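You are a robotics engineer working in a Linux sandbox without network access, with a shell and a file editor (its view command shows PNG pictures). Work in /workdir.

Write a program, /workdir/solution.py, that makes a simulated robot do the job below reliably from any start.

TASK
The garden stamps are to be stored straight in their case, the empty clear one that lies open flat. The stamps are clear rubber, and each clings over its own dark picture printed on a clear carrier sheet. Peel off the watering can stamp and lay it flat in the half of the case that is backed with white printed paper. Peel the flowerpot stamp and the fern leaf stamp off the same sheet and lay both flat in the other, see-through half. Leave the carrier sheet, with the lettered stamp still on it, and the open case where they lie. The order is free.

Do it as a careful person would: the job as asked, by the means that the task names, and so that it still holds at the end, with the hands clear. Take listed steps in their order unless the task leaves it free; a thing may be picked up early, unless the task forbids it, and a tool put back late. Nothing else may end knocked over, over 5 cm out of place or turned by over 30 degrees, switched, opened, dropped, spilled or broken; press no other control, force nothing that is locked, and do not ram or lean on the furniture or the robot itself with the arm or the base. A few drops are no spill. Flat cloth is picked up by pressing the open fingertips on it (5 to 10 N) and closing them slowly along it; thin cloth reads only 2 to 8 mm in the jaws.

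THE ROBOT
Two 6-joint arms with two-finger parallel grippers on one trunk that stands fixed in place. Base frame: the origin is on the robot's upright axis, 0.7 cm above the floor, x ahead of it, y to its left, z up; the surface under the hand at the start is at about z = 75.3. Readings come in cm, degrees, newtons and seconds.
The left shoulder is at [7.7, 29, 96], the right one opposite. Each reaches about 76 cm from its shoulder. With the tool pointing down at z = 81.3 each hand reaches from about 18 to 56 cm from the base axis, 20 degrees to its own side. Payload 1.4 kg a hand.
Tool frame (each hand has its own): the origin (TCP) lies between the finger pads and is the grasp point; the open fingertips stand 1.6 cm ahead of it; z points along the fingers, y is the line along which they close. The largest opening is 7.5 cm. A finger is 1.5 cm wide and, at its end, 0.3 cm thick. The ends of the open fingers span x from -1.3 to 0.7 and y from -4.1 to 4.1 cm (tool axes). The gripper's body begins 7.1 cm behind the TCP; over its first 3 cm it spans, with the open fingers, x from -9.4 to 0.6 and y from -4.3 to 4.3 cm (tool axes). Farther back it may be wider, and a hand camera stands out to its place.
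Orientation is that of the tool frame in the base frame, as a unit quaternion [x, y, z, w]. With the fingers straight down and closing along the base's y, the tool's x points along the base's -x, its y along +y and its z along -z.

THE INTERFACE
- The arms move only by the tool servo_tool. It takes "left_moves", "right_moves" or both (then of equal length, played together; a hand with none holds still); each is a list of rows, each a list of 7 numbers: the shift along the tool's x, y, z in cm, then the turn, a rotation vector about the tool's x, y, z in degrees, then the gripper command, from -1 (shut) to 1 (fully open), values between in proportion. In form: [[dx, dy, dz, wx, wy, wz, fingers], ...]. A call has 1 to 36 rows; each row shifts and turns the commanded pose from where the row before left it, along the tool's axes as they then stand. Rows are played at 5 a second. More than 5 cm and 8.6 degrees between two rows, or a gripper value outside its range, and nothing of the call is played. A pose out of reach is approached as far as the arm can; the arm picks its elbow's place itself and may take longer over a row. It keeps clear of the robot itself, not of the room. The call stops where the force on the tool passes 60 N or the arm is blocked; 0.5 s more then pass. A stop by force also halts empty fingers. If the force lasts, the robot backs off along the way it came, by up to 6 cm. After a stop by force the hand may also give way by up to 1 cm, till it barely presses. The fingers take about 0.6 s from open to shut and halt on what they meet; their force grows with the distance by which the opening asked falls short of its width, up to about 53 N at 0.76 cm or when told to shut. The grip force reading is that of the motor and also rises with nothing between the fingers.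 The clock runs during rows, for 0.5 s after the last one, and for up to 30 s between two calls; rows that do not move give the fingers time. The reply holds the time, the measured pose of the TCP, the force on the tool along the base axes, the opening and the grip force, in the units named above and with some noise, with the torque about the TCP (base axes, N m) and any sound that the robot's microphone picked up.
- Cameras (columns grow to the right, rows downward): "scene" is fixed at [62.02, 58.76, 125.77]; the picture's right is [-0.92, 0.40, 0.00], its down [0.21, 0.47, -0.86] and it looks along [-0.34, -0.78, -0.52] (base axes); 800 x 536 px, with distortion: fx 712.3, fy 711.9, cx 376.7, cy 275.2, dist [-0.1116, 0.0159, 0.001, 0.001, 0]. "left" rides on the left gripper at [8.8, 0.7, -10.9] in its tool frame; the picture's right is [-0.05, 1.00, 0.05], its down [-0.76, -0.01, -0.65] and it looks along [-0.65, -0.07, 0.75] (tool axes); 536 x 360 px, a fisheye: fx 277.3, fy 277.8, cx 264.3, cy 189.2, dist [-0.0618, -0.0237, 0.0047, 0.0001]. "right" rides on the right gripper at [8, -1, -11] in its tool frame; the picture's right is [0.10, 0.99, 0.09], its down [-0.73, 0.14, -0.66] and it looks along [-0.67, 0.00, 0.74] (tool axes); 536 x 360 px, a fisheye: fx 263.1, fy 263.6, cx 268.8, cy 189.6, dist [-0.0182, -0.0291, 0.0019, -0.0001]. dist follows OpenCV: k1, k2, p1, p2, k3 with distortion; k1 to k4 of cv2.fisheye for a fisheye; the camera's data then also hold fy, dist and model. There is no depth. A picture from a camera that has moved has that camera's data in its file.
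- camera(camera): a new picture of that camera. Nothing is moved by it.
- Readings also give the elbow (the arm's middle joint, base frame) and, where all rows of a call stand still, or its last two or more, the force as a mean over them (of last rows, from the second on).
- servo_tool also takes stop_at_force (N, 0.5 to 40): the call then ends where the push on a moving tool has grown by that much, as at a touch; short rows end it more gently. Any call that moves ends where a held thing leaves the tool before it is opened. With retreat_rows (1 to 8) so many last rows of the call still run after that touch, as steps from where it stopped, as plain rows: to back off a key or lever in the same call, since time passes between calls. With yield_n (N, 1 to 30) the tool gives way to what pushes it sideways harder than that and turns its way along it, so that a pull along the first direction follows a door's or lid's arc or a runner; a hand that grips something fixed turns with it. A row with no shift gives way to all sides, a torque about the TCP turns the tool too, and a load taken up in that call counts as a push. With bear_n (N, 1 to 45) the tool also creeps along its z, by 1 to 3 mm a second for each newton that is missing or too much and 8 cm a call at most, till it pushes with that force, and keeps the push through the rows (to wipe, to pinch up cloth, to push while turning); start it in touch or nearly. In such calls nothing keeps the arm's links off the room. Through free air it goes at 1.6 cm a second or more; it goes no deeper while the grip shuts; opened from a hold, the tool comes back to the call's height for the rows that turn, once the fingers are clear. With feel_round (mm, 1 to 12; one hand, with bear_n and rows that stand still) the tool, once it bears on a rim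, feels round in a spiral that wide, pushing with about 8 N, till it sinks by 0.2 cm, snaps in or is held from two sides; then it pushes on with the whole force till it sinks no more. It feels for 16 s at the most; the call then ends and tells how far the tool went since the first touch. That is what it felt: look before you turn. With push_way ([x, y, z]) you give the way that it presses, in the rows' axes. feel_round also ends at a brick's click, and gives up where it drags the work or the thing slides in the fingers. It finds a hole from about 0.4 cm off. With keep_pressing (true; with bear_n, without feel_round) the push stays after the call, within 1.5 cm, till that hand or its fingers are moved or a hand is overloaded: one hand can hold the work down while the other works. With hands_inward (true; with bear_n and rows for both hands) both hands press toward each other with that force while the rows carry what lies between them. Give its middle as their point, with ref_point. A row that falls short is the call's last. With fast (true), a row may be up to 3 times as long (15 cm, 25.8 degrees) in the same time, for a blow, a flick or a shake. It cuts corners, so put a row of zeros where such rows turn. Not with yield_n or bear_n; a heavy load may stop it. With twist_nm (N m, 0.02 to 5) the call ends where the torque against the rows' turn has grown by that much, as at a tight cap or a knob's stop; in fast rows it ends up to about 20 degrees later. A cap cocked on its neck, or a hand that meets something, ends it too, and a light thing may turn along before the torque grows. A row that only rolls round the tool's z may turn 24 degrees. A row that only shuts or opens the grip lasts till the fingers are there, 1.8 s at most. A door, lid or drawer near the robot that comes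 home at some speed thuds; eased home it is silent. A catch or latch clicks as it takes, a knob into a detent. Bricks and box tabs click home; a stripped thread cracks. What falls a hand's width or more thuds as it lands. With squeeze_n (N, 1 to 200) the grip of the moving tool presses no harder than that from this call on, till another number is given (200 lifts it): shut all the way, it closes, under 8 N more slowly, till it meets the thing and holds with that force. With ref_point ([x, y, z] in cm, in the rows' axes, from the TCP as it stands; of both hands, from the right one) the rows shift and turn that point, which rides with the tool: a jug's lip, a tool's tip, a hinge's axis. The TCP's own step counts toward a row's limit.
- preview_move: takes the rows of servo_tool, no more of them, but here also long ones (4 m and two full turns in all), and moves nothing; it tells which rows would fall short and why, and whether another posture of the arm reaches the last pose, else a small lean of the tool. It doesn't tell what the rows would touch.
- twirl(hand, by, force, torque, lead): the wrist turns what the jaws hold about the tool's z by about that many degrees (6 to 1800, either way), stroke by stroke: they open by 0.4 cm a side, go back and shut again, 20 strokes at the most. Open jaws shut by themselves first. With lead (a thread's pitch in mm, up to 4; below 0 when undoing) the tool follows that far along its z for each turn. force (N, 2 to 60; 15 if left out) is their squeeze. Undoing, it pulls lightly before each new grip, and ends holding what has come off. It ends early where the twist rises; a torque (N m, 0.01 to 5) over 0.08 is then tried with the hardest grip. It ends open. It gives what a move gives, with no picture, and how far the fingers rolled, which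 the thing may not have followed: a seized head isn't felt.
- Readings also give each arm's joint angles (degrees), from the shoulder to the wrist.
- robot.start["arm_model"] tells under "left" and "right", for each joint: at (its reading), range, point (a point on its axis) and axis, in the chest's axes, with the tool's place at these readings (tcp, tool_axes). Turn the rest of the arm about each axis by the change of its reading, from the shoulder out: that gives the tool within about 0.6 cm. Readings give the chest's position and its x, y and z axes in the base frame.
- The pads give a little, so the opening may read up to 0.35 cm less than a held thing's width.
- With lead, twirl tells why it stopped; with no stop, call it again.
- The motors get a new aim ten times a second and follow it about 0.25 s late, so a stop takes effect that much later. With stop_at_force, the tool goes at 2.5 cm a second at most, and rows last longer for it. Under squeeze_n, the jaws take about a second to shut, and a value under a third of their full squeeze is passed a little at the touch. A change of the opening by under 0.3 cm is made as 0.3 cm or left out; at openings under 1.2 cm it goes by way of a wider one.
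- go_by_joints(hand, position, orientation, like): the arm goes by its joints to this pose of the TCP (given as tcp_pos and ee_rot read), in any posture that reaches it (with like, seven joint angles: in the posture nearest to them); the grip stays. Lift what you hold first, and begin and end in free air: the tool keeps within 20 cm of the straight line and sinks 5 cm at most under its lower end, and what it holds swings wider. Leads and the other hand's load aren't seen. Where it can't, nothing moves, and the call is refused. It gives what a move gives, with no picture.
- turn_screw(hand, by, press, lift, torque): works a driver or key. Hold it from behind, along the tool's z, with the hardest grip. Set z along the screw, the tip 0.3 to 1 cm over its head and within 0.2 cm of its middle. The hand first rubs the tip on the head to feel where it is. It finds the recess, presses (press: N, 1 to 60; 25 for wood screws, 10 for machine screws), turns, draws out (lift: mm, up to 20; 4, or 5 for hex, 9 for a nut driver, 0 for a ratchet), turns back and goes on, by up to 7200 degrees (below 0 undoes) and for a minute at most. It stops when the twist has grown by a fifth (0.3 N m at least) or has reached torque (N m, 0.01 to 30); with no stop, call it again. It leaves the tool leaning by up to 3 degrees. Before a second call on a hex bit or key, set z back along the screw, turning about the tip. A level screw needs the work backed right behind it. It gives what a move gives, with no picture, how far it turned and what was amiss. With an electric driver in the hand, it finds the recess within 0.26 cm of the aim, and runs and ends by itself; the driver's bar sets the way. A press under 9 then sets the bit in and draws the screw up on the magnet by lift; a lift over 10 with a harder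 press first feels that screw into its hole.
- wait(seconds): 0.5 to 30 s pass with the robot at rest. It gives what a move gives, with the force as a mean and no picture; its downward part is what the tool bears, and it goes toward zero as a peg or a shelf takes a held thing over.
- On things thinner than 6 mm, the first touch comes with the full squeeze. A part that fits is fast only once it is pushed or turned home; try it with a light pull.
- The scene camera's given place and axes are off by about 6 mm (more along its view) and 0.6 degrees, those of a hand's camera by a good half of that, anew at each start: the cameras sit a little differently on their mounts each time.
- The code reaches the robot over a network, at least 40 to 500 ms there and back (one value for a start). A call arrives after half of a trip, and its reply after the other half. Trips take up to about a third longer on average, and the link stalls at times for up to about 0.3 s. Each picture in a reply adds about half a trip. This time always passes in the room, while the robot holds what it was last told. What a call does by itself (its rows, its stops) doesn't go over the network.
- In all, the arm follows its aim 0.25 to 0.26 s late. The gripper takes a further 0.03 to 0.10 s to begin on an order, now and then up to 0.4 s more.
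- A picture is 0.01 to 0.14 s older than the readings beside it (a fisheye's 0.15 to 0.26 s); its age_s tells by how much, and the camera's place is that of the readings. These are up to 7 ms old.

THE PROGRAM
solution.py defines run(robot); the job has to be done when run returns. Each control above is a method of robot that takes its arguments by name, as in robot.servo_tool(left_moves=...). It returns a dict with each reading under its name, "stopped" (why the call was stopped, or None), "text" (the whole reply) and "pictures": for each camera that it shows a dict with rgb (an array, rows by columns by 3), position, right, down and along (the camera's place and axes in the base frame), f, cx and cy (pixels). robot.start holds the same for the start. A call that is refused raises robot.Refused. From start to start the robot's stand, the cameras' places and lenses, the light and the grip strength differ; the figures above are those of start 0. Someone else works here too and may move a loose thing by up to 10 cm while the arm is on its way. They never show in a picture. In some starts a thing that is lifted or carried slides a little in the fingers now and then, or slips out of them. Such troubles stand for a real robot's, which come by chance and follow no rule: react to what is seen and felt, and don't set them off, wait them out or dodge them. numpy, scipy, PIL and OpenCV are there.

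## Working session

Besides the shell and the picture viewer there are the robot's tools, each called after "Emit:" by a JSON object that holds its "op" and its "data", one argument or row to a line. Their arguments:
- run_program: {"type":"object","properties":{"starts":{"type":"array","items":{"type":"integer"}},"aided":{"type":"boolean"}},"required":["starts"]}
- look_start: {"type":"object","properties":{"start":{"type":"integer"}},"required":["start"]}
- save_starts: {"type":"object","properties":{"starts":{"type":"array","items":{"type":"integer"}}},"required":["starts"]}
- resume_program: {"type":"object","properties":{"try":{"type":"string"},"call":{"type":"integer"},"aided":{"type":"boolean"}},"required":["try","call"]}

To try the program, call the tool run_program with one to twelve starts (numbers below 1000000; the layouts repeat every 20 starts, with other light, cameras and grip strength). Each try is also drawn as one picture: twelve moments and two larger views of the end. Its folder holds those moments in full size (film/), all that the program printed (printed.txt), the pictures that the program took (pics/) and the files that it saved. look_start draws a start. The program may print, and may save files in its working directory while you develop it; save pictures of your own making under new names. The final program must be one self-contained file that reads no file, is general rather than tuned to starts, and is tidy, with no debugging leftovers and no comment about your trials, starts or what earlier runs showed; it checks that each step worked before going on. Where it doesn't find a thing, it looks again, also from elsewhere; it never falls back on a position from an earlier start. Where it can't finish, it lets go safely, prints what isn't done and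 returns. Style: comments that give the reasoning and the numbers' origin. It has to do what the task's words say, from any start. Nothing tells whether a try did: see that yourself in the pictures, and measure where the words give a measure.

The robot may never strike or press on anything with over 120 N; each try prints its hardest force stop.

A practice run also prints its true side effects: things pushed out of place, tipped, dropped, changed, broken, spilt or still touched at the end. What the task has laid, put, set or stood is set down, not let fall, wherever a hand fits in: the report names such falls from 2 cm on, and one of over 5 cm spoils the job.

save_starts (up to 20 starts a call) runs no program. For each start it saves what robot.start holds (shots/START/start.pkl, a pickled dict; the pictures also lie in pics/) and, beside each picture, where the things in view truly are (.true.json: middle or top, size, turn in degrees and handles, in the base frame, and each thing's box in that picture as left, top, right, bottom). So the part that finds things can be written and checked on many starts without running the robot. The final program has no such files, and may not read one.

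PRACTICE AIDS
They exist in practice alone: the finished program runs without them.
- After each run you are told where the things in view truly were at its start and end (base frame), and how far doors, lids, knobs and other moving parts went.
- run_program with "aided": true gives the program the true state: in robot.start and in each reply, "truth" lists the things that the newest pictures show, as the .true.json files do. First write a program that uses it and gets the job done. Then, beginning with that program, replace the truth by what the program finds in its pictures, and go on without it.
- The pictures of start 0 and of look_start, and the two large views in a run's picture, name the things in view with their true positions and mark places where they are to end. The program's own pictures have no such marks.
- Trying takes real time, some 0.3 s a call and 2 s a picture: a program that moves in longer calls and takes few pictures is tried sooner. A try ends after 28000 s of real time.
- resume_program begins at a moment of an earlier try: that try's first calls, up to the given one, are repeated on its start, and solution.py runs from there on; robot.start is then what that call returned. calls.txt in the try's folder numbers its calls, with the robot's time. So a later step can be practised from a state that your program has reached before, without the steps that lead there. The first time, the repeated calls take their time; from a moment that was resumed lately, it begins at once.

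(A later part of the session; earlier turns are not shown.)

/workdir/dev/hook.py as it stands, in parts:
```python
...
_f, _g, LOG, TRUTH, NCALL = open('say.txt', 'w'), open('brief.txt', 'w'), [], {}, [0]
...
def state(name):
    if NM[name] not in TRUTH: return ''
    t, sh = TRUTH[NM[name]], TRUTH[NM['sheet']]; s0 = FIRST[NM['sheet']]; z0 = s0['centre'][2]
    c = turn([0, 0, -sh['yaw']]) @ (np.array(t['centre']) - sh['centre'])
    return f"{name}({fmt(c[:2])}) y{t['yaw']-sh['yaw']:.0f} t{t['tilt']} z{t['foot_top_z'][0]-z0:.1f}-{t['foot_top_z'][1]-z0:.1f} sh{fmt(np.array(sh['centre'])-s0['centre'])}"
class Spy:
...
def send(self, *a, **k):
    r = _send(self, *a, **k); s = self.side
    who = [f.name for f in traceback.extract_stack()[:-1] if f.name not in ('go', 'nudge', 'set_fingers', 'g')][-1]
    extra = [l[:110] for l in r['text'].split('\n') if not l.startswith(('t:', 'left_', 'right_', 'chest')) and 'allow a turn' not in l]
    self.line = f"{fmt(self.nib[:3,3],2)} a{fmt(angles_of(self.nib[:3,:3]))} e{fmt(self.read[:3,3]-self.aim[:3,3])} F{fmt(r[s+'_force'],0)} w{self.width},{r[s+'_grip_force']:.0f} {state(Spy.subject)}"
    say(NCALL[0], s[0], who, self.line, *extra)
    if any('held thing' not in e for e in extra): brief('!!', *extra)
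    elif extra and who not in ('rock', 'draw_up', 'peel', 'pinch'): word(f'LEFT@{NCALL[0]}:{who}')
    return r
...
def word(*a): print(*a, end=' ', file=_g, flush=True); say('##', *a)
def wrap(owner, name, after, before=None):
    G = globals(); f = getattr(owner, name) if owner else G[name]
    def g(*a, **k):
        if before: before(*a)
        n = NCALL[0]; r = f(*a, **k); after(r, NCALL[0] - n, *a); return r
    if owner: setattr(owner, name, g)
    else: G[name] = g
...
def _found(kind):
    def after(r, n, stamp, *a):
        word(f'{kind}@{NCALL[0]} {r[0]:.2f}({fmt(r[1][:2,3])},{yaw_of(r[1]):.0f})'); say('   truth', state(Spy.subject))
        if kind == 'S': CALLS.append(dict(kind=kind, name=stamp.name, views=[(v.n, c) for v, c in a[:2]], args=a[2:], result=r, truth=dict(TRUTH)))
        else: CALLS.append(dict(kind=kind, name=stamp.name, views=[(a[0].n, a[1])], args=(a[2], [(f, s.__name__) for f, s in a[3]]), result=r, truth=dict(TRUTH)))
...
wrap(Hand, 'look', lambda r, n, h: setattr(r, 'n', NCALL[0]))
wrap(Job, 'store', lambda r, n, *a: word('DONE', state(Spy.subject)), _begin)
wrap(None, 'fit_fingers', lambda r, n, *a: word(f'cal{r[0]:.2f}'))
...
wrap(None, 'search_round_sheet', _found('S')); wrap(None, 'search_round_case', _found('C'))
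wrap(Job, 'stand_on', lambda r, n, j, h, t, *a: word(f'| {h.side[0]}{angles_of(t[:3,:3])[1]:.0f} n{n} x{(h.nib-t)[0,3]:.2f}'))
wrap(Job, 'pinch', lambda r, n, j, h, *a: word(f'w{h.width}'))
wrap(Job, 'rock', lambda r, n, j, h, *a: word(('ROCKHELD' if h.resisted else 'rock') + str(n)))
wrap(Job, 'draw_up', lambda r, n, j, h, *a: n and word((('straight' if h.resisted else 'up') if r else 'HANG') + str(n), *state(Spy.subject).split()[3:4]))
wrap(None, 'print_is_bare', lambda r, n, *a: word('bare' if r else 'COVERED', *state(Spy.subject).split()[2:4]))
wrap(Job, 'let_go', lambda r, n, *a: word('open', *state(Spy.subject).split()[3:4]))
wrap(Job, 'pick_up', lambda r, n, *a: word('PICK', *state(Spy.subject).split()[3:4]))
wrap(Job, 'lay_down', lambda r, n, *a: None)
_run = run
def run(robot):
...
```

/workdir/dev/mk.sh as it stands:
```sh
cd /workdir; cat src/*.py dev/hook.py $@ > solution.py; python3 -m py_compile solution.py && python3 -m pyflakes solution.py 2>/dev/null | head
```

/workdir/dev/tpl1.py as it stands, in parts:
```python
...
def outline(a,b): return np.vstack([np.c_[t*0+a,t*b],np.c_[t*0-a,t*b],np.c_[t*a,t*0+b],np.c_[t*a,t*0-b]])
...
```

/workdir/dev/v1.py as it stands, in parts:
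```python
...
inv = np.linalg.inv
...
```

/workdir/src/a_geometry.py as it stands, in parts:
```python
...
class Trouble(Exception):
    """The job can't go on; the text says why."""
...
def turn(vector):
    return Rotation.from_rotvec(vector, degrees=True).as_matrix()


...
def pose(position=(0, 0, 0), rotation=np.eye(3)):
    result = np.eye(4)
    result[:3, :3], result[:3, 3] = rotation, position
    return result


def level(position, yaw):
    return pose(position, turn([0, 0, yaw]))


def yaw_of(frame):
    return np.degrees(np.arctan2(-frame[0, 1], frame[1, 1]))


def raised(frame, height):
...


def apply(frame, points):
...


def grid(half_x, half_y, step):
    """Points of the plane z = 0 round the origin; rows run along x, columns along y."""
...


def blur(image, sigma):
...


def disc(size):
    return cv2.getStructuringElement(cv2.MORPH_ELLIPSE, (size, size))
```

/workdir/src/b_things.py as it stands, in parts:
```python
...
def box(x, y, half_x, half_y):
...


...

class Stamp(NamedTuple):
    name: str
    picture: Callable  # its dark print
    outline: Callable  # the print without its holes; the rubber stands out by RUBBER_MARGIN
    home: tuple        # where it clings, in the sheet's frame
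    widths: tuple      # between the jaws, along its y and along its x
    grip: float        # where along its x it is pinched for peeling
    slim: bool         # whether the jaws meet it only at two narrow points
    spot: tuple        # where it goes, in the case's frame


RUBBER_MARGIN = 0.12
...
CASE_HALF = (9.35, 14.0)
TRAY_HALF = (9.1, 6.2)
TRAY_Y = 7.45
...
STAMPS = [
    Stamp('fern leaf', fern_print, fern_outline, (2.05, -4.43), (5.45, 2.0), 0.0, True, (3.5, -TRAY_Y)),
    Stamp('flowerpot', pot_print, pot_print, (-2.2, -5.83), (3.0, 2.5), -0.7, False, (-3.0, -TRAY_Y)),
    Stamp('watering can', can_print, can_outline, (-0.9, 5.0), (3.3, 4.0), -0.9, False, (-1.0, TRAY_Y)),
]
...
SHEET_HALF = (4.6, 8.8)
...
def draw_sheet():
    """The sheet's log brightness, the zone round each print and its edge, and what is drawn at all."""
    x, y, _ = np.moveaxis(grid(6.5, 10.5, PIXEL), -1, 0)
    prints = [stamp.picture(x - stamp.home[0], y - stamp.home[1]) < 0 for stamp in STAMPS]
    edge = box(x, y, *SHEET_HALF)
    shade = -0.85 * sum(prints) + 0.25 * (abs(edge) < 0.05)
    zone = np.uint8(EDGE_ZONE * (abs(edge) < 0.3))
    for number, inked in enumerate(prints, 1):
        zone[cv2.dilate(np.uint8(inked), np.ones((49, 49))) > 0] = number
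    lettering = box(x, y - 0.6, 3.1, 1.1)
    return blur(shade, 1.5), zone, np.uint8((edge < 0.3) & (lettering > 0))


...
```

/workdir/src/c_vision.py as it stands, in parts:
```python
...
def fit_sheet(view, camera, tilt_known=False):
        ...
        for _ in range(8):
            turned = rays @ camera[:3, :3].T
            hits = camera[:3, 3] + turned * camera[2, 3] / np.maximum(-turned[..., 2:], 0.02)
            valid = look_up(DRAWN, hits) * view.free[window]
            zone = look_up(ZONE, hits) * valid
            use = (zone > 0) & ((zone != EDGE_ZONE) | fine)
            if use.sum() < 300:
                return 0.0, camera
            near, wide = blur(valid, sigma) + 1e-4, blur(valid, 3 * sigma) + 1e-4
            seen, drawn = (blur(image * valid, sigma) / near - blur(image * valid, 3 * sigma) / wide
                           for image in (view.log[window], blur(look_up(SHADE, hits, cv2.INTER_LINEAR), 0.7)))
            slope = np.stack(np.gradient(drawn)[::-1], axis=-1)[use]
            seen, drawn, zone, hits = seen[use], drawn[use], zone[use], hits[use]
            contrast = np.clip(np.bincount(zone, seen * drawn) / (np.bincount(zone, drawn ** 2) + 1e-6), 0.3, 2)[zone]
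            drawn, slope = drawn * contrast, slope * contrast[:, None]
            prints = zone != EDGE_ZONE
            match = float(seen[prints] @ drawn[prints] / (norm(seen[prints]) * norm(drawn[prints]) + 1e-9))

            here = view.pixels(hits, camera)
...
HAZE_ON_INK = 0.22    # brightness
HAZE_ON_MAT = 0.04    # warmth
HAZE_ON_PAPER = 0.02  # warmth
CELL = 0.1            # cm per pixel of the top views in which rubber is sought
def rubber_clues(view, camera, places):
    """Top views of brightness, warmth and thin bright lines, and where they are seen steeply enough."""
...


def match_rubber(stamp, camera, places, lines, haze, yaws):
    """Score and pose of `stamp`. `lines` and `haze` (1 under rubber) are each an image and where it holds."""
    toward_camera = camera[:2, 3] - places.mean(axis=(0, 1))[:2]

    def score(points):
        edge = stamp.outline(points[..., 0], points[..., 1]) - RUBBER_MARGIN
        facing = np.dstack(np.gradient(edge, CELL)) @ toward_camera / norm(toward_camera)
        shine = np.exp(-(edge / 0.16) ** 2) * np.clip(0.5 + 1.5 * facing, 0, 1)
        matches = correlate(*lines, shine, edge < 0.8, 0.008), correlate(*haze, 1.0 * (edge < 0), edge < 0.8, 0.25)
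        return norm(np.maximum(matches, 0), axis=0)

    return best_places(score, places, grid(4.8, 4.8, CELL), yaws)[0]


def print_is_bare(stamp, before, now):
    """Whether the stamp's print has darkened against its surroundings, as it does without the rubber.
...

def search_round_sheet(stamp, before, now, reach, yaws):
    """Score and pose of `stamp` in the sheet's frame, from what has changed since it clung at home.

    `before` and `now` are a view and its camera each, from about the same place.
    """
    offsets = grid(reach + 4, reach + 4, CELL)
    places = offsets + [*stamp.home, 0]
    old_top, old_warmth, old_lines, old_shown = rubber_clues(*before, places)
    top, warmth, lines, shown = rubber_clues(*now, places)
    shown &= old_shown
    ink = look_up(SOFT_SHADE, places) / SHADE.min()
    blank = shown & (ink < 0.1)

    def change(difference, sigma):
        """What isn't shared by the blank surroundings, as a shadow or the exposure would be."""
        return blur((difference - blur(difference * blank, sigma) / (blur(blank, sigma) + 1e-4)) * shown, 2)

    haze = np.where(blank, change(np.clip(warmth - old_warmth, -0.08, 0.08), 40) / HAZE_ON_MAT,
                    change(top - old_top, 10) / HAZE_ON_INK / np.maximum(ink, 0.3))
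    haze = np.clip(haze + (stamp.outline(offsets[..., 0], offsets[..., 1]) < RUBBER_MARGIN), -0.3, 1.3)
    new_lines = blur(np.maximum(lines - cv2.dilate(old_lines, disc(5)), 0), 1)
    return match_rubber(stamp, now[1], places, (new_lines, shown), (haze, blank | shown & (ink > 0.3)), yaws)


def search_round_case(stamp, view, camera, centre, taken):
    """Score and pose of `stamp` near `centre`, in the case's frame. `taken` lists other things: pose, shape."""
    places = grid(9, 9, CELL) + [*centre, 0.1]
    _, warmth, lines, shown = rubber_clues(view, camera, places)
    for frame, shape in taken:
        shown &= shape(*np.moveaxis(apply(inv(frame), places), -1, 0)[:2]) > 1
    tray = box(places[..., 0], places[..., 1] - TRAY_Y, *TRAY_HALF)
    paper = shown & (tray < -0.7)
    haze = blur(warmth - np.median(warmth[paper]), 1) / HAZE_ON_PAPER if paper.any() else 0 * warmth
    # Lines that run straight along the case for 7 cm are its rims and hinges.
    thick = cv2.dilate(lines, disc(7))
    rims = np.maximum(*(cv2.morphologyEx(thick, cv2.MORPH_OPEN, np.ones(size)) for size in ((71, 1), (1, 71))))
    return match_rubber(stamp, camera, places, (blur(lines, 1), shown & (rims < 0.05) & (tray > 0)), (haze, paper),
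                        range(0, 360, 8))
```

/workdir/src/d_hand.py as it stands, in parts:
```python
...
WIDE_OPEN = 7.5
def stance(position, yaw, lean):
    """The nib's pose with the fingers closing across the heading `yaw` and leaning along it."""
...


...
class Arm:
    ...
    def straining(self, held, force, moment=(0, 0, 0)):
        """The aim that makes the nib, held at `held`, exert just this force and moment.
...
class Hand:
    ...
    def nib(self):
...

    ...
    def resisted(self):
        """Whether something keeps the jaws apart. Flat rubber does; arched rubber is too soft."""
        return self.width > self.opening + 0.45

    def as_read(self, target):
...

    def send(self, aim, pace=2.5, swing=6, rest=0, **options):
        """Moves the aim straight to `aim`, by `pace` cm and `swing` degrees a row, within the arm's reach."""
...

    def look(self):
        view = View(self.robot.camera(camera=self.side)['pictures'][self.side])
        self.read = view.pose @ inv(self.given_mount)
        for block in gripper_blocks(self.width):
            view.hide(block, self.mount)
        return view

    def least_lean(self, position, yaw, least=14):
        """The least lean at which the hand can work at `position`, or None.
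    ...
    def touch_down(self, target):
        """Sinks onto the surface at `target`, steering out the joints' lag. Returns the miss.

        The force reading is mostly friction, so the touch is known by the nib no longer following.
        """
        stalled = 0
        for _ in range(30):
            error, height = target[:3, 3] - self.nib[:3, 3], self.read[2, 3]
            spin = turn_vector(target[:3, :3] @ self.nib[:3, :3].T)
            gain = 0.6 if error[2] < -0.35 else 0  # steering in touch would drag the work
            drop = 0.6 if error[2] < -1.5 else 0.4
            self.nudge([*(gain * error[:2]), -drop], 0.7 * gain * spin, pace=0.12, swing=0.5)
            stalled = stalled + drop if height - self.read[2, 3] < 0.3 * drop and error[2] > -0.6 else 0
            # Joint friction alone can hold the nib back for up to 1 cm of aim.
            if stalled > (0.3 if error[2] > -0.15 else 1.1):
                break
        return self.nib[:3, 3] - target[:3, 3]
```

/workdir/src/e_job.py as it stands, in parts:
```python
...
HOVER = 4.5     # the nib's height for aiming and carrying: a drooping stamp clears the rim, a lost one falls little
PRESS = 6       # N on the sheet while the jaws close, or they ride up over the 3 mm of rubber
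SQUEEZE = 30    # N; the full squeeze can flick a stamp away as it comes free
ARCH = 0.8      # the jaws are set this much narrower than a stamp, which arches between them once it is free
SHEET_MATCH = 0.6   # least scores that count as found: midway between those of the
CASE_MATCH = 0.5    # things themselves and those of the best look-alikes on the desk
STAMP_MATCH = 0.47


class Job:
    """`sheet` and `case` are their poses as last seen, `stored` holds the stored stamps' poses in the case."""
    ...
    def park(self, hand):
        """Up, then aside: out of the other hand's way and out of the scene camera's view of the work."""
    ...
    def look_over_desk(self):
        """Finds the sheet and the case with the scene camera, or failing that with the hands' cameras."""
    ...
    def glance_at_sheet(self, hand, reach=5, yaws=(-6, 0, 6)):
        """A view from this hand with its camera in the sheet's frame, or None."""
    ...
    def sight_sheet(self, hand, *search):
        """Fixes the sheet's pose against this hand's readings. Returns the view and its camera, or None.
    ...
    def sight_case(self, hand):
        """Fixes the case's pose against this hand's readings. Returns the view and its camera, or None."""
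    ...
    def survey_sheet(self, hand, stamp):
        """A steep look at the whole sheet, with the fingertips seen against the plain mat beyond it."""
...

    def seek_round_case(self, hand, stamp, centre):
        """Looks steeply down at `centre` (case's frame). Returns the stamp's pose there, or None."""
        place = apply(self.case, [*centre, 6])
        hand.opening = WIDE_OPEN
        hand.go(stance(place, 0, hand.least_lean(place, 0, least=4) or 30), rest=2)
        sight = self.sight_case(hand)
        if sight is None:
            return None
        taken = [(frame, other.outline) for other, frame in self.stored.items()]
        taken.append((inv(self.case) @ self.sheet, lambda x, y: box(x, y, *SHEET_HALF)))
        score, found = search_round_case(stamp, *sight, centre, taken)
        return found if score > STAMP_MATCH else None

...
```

View /workdir/dev/m.png

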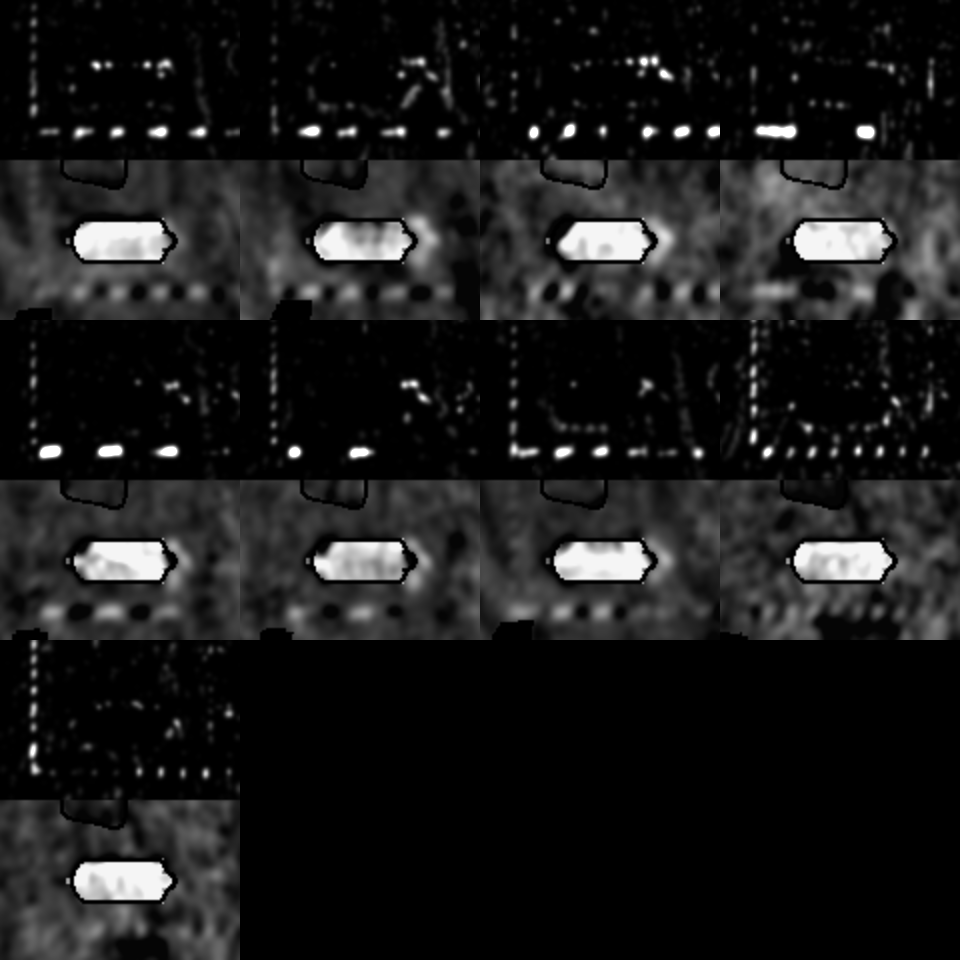

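```bash
cd /workdir && python3 - <<'E'
def sub(f,a,b):
    s=open(f).read(); assert s.count(a)==1,(f,a,s.count(a)); open(f,'w').write(s.replace(a,b))
def cut(f,a,b,new):
    s=open(f).read(); i=s.index(a); j=s.index(b,i) if b else len(s); open(f,'w').write(s[:i]+new+s[j:])
B,C,D,J='src/b_things.py','src/c_vision.py','src/d_hand.py','src/e_job.py'
sub(B,'class Stamp(','''def lettering(x, y):
    return box(x, y - 0.6, 2.9, 0.9)


def case_walls(x, y):
    """The rim, and the spine with its hinges."""
    return np.minimum(abs(box(x, y, *CASE_HALF)) - 0.15, box(x, y, CASE_HALF[0], 1.4))


def clearance(points, things):
    """The distance from each point to the nearest of `things`, which are a pose and a shape each."""
    return np.min([shape(*np.moveaxis(apply(inv(frame), points), -1, 0)[:2]) for frame, shape in things], axis=0)


class Stamp(''')
sub(B,'''    lettering = box(x, y - 0.6, 3.1, 1.1)
    return blur(shade, 1.5), zone, np.uint8((edge < 0.3) & (lettering > 0))''','''    return blur(shade, 1.5), zone, np.uint8((edge < 0.3) & (lettering(x, y) > 0.2))''')
sub(B,'(-1.0, TRAY_Y)','(-2.5, TRAY_Y)')
sub(C,'HAZE_ON_MAT = 0.04 ','HAZE_ON_MAT = 0.03 ')
sub(C,'def search_round_sheet(stamp, before, now, reach, yaws):','def search_round_sheet(stamp, before, now, others):')
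sub(C,'offsets = grid(reach + 4, reach + 4, CELL)','offsets = grid(10, 10, CELL)')
sub(C,'''    shown &= old_shown
''','''    shown &= old_shown & (clearance(places, others) > 0.4)
''')
sub(C,'(haze, blank | shown & (ink > 0.3)), yaws)','(haze, blank | shown & (ink > 0.3)))')
sub(C,'def match_rubber(stamp, camera, places, lines, haze, yaws):','def match_rubber(stamp, camera, places, lines, haze):')
sub(C,'grid(4.8, 4.8, CELL), yaws)[0]','grid(4.8, 4.8, CELL), range(0, 360, 6))[0]')
cut(C,'def search_round_case(',None,'''def search_round_case(stamp, view, camera, centre, others):
    """Score and pose of `stamp` near `centre`, in the case's frame."""
    places = grid(9, 9, CELL) + [*centre, 0.1]
    _, warmth, lines, shown = rubber_clues(view, camera, places)
    shown &= clearance(places, others) > 0.6
    tray = box(places[..., 0], places[..., 1] - TRAY_Y, *TRAY_HALF)
    paper = shown & (tray < 0)
    # The hand's shadow tints the paper too, but widely; taking that out also halves the haze.
    haze = (blur_within(warmth, paper, 2) - blur_within(warmth, paper, 15)) / (HAZE_ON_PAPER / 2)
    # Lines that run straight along or across the case for 7 cm are wood grain or the mat's edge.
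    lines = blur(lines, 1)
    long_lines = np.maximum(*(cv2.morphologyEx(cv2.dilate(lines, disc(5)), cv2.MORPH_OPEN, np.ones(size))
                              for size in ((71, 1), (1, 71))))
    return match_rubber(stamp, camera, places, (np.maximum(lines - long_lines, 0), shown & ~paper), (haze, paper))

''')
sub(C,'blur((difference - blur(difference * blank, sigma) / (blur(blank, sigma) + 1e-4)) * shown, 2)','blur((difference - blur_within(difference, blank, sigma)) * shown, 2)')
sub(C,'''            near, wide = blur(valid, sigma) + 1e-4, blur(valid, 3 * sigma) + 1e-4
            seen, drawn = (blur(image * valid, sigma) / near - blur(image * valid, 3 * sigma) / wide
''','''            seen, drawn = (blur_within(image, valid, sigma) - blur_within(image, valid, 3 * sigma)
''')
sub('src/a_geometry.py','def disc(','''def blur_within(image, mask, sigma):
    return blur(image * mask, sigma) / (blur(mask, sigma) + 1e-4)


def disc(''')
cut(D,'    def go(','    def look(','''    def bring(self, aim, **how):
        """As `send`, but all the way: the robot takes a stamp that gives in the jaws for a lost one, and stops."""
        for _ in range(5):
            stopped = self.send(aim, **how)['stopped']
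            if not stopped:
                return
            if 'held thing' not in stopped:
                break
        raise Trouble(f'the {self.side} arm is held up ({stopped})')

    def go(self, target, **how):
        self.bring(self.as_read(target), **how)

    def nudge(self, way, spin=(0, 0, 0), **how):
        self.bring(pose(self.aim[:3, 3] + way, turn(spin) @ self.aim[:3, :3]), **how)

    def set_fingers(self, opening, rest=1, **options):
        self.opening = opening
        self.bring(self.aim, rest=rest, **options)

''')
sub(D,'self.opening + 0.45','self.opening + 0.4')
sub(D,'''        stalled = 0
''','''        stalled, trail = 0, []
''')
sub(D,'''            stalled = stalled + drop''','''            trail.append(self.nib[:3, 3] - target[:3, 3])
            stalled = stalled + drop''')
sub(D,'''        return self.nib[:3, 3] - target[:3, 3]
''','''        # The fingertips stay where they first touched, though the reading creeps on as the arm flexes.
        return next(miss for miss in trail if miss[2] < trail[-1][2] + 0.15)
''')
cut(J,'    def seek_round_case(',None,'''    def others(self, stamp, frame=np.eye(4)):
        """Pose, in `frame`, and shape of all that stands out from the surface besides `stamp`."""
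        things = [(self.sheet, lettering), (self.case, case_walls)]
        things += [(self.case @ self.stored[other] if other in self.stored else self.sheet @ pose([*other.home, 0]),
                    other.outline) for other in STAMPS if other is not stamp]
        return [(inv(frame) @ place, shape) for place, shape in things]

    def seek_round_case(self, hand, stamp, centre):
        """Looks steeply down at `centre` (case's frame) for the stamp."""
        place = apply(self.case, [*centre, 6])
        hand.opening = WIDE_OPEN
        hand.go(stance(place, 0, hand.least_lean(place, 0, least=4) or 30), rest=2)
        sight = self.sight_case(hand)
        if sight is None:
            return Find(0, None, False)
        sheet = inv(self.case) @ self.sheet, lambda x, y: box(x, y, *SHEET_HALF) - 0.6
        return Find(*search_round_case(stamp, *sight, centre, self.others(stamp, self.case) + [sheet]), False)

    def seek(self, hand, stamp, before, laid):
        """Looks for the stamp where it should be, then on the sheet, then along the way between."""
        def finds():
            if laid:
                yield self.seek_round_case(hand, stamp, stamp.spot)
                yield self.seek_round_case(hand, stamp, np.add(stamp.spot, (-1.5, 2)))
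            now = self.survey_sheet(hand, stamp)
            yield Find(*search_round_sheet(stamp, before, now, self.others(stamp, self.sheet)), True)
            home = apply(inv(self.case) @ self.sheet, [*stamp.home, 0])[:2]
            for share in (0.4, 0.7, 1.1):
                yield self.seek_round_case(hand, stamp, home + share * (stamp.spot - home))

        best = Find(STAMP_MATCH, None, False)
        for find in finds():
            best = max(best, find, key=lambda item: item.score)
            if best is find and (find.score > SURE_MATCH or laid and in_its_tray(stamp, find)):
                break
        if best.place is None:
            raise Trouble('it has left its print and is nowhere to be seen')
        return best

    # -- handling

    def plan_grip(self, hand, stamp, frame, shift, slack):
        """The nib's pose, the opening and the stamp's width for a pinch on the stamp at `frame`.

        Each fingertip lands up to `slack` from the stamp, but no nearer to another thing than to it.
        """
        plans, gaps = [], np.arange(0.15, slack + 0.01, 0.05)
        for quarter in range(4):
            yaw, width = (yaw_of(frame) + 90 * quarter + 180) % 360 - 180, stamp.widths[quarter % 2]
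            jaws = level(frame[:3, 3], yaw) @ pose([stamp.grip + shift, 0, 0])
            lean = hand.least_lean(jaws[:3, 3], yaw)
            if lean is None:
                continue
            rooms = [np.minimum(gaps, clearance(apply(jaws, np.outer(width / 2 + gaps + 0.3, (0, side, 0))),
                                                self.others(stamp))) for side in (1, -1)]
            left, right = gaps[np.argmax(rooms, axis=1)]
            cramped = max(0.3 - np.max(rooms, axis=1).min(), 0)
            # The leaning fingertip meets the rubber with a V whose middle lies ahead of the nib.
            ahead = 0.13 / np.tan(np.radians(2 * lean)) if stamp.slim else 0
            target = stance(apply(jaws, [-ahead, (left - right) / 2, 0]), yaw, lean)
            plans.append((lean + abs(yaw) / 4 + 100 * cramped, target, width + left + right, width))
        if not plans:
            raise Trouble('it lies out of reach')
        return min(plans, key=lambda plan: plan[0])[1:]

    def hover(self, hand, stamp, find, attempt):
        """Brings the open fingers over the stamp. Returns where they are to land, its width and the last sight."""
        def frame():
            return (self.sheet if find.on_sheet else self.case) @ find.place

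        for _ in range(4):
            # After a failed pinch the stamp may have crept unseen, so the jaws open wider.
            target, hand.opening, width = self.plan_grip(hand, stamp, frame(), SHIFTS[attempt], 1.0 if attempt else 0.6)
            grip = inv(frame()) @ target
            hand.go(raised(target, HOVER), rest=2, squeeze_n=200)
            sight = self.sight_sheet(hand) if find.on_sheet else self.sight_case(hand)
            target = frame() @ grip
            if sight and norm(target[:2, 3] - hand.read[:2, 3]) < 1:
                return target, width, sight
        raise Trouble('the hand\\'s camera loses it close by')

    def stand_on(self, hand, target, tolerance):
        """Sets the open fingertips down at `target`, anew if they miss it, and presses them on."""
        for tries_left in range(5, -1, -1):
            miss = hand.touch_down(target)
            along, across, _ = abs(turn([0, 0, -yaw_of(target)]) @ miss)
            if (along < tolerance and across < 0.3) or not tries_left:
                break
            hand.nudge([*-miss[:2], 4], pace=0.3)
        hand.bring(hand.arm.straining(hand.read, (0, 0, -PRESS)), pace=0.3)

    def pinch(self, hand, narrowest, squeeze):
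        """Closes in the smallest steps that the gripper makes, as jaws that hit the rubber fast jump over it."""
        for opening in np.arange(narrowest, hand.opening - 0.3, 0.32)[::-1]:
            hand.set_fingers(opening, squeeze_n=squeeze)
            if hand.width > opening + 0.65:
                break

    def work_loose(self, hand, stamp, width, attempt):
        """Pinches the stamp and works at it. Returns whether it gave way between the jaws."""
        foot = hand.read
        narrowest, squeeze = (0.63 * width, 12) if stamp.slim else (width - 0.8, 30)
        self.pinch(hand, narrowest, squeeze)
        for aim in peeling_strokes(hand.arm, stamp, foot, ROLL * (-1) ** attempt):
            if not hand.resisted or hand.read[2, 3] > foot[2, 3] + 1.7:
                break
            hand.send(aim, pace=0.4, swing=1.5)
        if stamp.slim and not hand.resisted:
            hand.bring(hand.arm.straining(foot, (0, 0, -PRESS)), pace=0.4, swing=1.5)
            self.pinch(hand, narrowest, squeeze)
        return not hand.resisted

    def let_go(self, hand, width):
        """Opens just clear of the surface: fingers that opened while pressing would shove it."""
        height = hand.read[2, 3]
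        hand.bring(raised(hand.read, 0.6), pace=0.5)
        for _ in range(5):
            if hand.read[2, 3] > height + 0.15:
                break
            hand.nudge([0, 0, 0.3])
        hand.set_fingers(min(width + 1.4, WIDE_OPEN), rest=2, squeeze_n=200)
        hand.nudge([0, 0, HOVER], pace=0.8)

    def lift(self, hand, stamp, find, attempt):
        """Peels the stamp off what it lies on. Returns its width in the jaws, or None if it stayed behind."""
        target, width, before = self.hover(hand, stamp, find, attempt)
        self.stand_on(hand, target, 0.12 if stamp.slim else 0.25)
        free = self.work_loose(hand, stamp, width, attempt) or not find.on_sheet
        if not free:  # still flat between the jaws: has the sheet come up with it?
            sight = self.glance_at_sheet(hand)
            free = sight is not None and (sight[1] @ inv(hand.mount))[2, 3] > 1
        if free:
            hand.go(raised(target, HOVER), pace=0.6, rest=2)
            on_print = find.on_sheet and norm(find.place[:2, 3] - stamp.home) < 1
            now = self.glance_at_sheet(hand) if on_print else None
            if now is None or print_is_bare(stamp, before, now):
                return width
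        hand.touch_down(target)
        self.let_go(hand, width)
        return None

    def lay_down(self, hand, stamp, width):
        """Carries the stamp low to its tray, sets it on the floor there and pats it flat."""
        lean = min(np.degrees(np.arccos(-hand.nib[2, 2])), 26)

        def target():
            return stance(apply(self.case, [*stamp.spot, 0]), (yaw_of(self.case) + 45) % 90 - 45, lean)

        for _ in range(3):
            hand.go(pose([2, 0, HOVER]) @ target(), pace=1.5, rest=2)
            if self.sight_case(hand) and norm(target()[:2, 3] - hand.read[:2, 3]) < 5:
                break
        # Coming down backward trails a drooping stamp out flat instead of standing it on end.
        hand.go(raised(target(), 2), pace=0.5)
        hand.touch_down(target())
        foot = hand.nib
        self.let_go(hand, width)
        hand.set_fingers(0.6, rest=3)
        hand.touch_down(pose([0.3, 0, 0.3]) @ foot)
        hand.nudge([0, 0, HOVER + 1], pace=0.8)

    def choose_hand(self, stamp):
        """The hand that has to lean least; between equals, the one on the stamp's side."""
        point, yaw = apply(self.sheet, [*stamp.home, 0]), (yaw_of(self.sheet) + 90) % 180 - 90
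        return min(self.hands, key=lambda hand: (hand.least_lean(point, yaw) or 90, norm(hand.read[:3, 3] - point)))

    def store(self, stamp):
        """Brings one stamp into its tray, following it up wherever it gets to."""
        self.look_over_desk()
        hand = self.choose_hand(stamp)
        before = self.survey_sheet(hand, stamp)
        find = Find(1, pose([*stamp.home, 0]), True)
        for attempt in range(len(SHIFTS)):
            width = self.lift(hand, stamp, find, attempt)
            if width:
                self.lay_down(hand, stamp, width)
            find = self.seek(hand, stamp, before, laid=bool(width))
            if in_its_tray(stamp, find):
                self.stored[stamp] = find.place
                return
        raise Trouble('it does not stay in the fingers')


def peeling_strokes(arm, stamp, foot, first_side):
    """Aims that work a pinched stamp loose, ever harder. `foot` is where the nib stands."""
    heading = turn([0, 0, yaw_of(foot)])
    if stamp.slim:
        for side in (first_side, -first_side):
            for moment in range(30, 136, 15):
                yield arm.straining(foot, (0, 0, -PRESS), heading @ [side * moment, 0, 0])
    else:
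        for tip in (7, 0, 8, 0, 9, 0, 10, 0, 11, 0):
            yield arm.straining(pose(foot[:3, 3], turn(heading @ [0, -tip, 0]) @ foot[:3, :3]), (0, 0, -PRESS))
    for height in np.arange(0, 4, 0.5):
        yield arm.straining(raised(foot, height), (0, 0, 2))


def in_its_tray(stamp, find):
    points = grid(4, 4, CELL)
    x, y, _ = apply(find.place, points[stamp.outline(points[..., 0], points[..., 1]) < RUBBER_MARGIN]).T
    return not find.on_sheet and box(x, y - stamp.spot[1], *TRAY_HALF).max() < -0.3


def run(robot):
    job = Job(robot)
    for stamp in STAMPS:
        try:
            job.store(stamp)
        except (Trouble, robot.Refused) as trouble:
            print(f'Not done: the {stamp.name} stamp, because {trouble}.')
    for hand in job.hands:
        job.park(hand)
''')
cut(J,'SQUEEZE = 30','SHEET_MATCH','SHIFTS = (0, 0.15, -0.15, 0.3, 0, -0.3, 0.15)\nROLL = 1\n')
sub(J,'STAMP_MATCH = 0.47\n','''STAMP_MATCH = 0.5
SURE_MATCH = 0.68


class Find(NamedTuple):
    score: float
    place: np.ndarray  # a stamp's pose in the frame of the sheet, or else of the case
    on_sheet: bool
''')
h=open('dev/hook.py').read()
a,b=h.index("wrap(Job, 'pinch'"),h.index("wrap(None, 'print_is_bare'")
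h=h[:a]+'''wrap(Job, 'pinch', lambda r, n, j, h, *a: word(f'w{h.width}@{NCALL[0]}'))
wrap(Job, 'work_loose', lambda r, n, j, h, *a: r or word('HELD'))
_strokes = peeling_strokes
def peeling_strokes(*a):
    k = 0
    try:
        for k, aim in enumerate(_strokes(*a)): yield aim
    finally: word(f's{k}')
wrap(Hand, 'touch_down', lambda r, n, h, *a: setattr(h, 'miss', r))
'''+h[b:]
a,b=h.index("wrap(Job, 'pick_up'"),h.index("_run = run")
h=h[:a]+h[b:]
h=h.replace("x{(h.nib-t)[0,3]:.2f}","x{h.miss[0]:.2f}").replace("'set_fingers', 'g')","'set_fingers', 'g', 'bring')").replace("('rock', 'draw_up', 'peel', 'pinch')","('work_loose', 'lift', 'pinch')")
h=h.replace("args=a[2:], result","args=[(f, s.__name__) for f, s in a[2]], result").replace("word('DONE', state(Spy.subject))","word('DONE', state(Spy.subject).split()[-1] if TRUTH else '')")
h=h.replace("*state(Spy.subject).split()[2:4]))\nwrap(Job, 'let_go', lambda r, n, *a: word('open', *state(Spy.subject).split()[3:4]))","*state(Spy.subject).split()[3:4]))")
open('dev/hook.py','w').write(h)
E
sh dev/mk.sh
```

```text
(no output)
```

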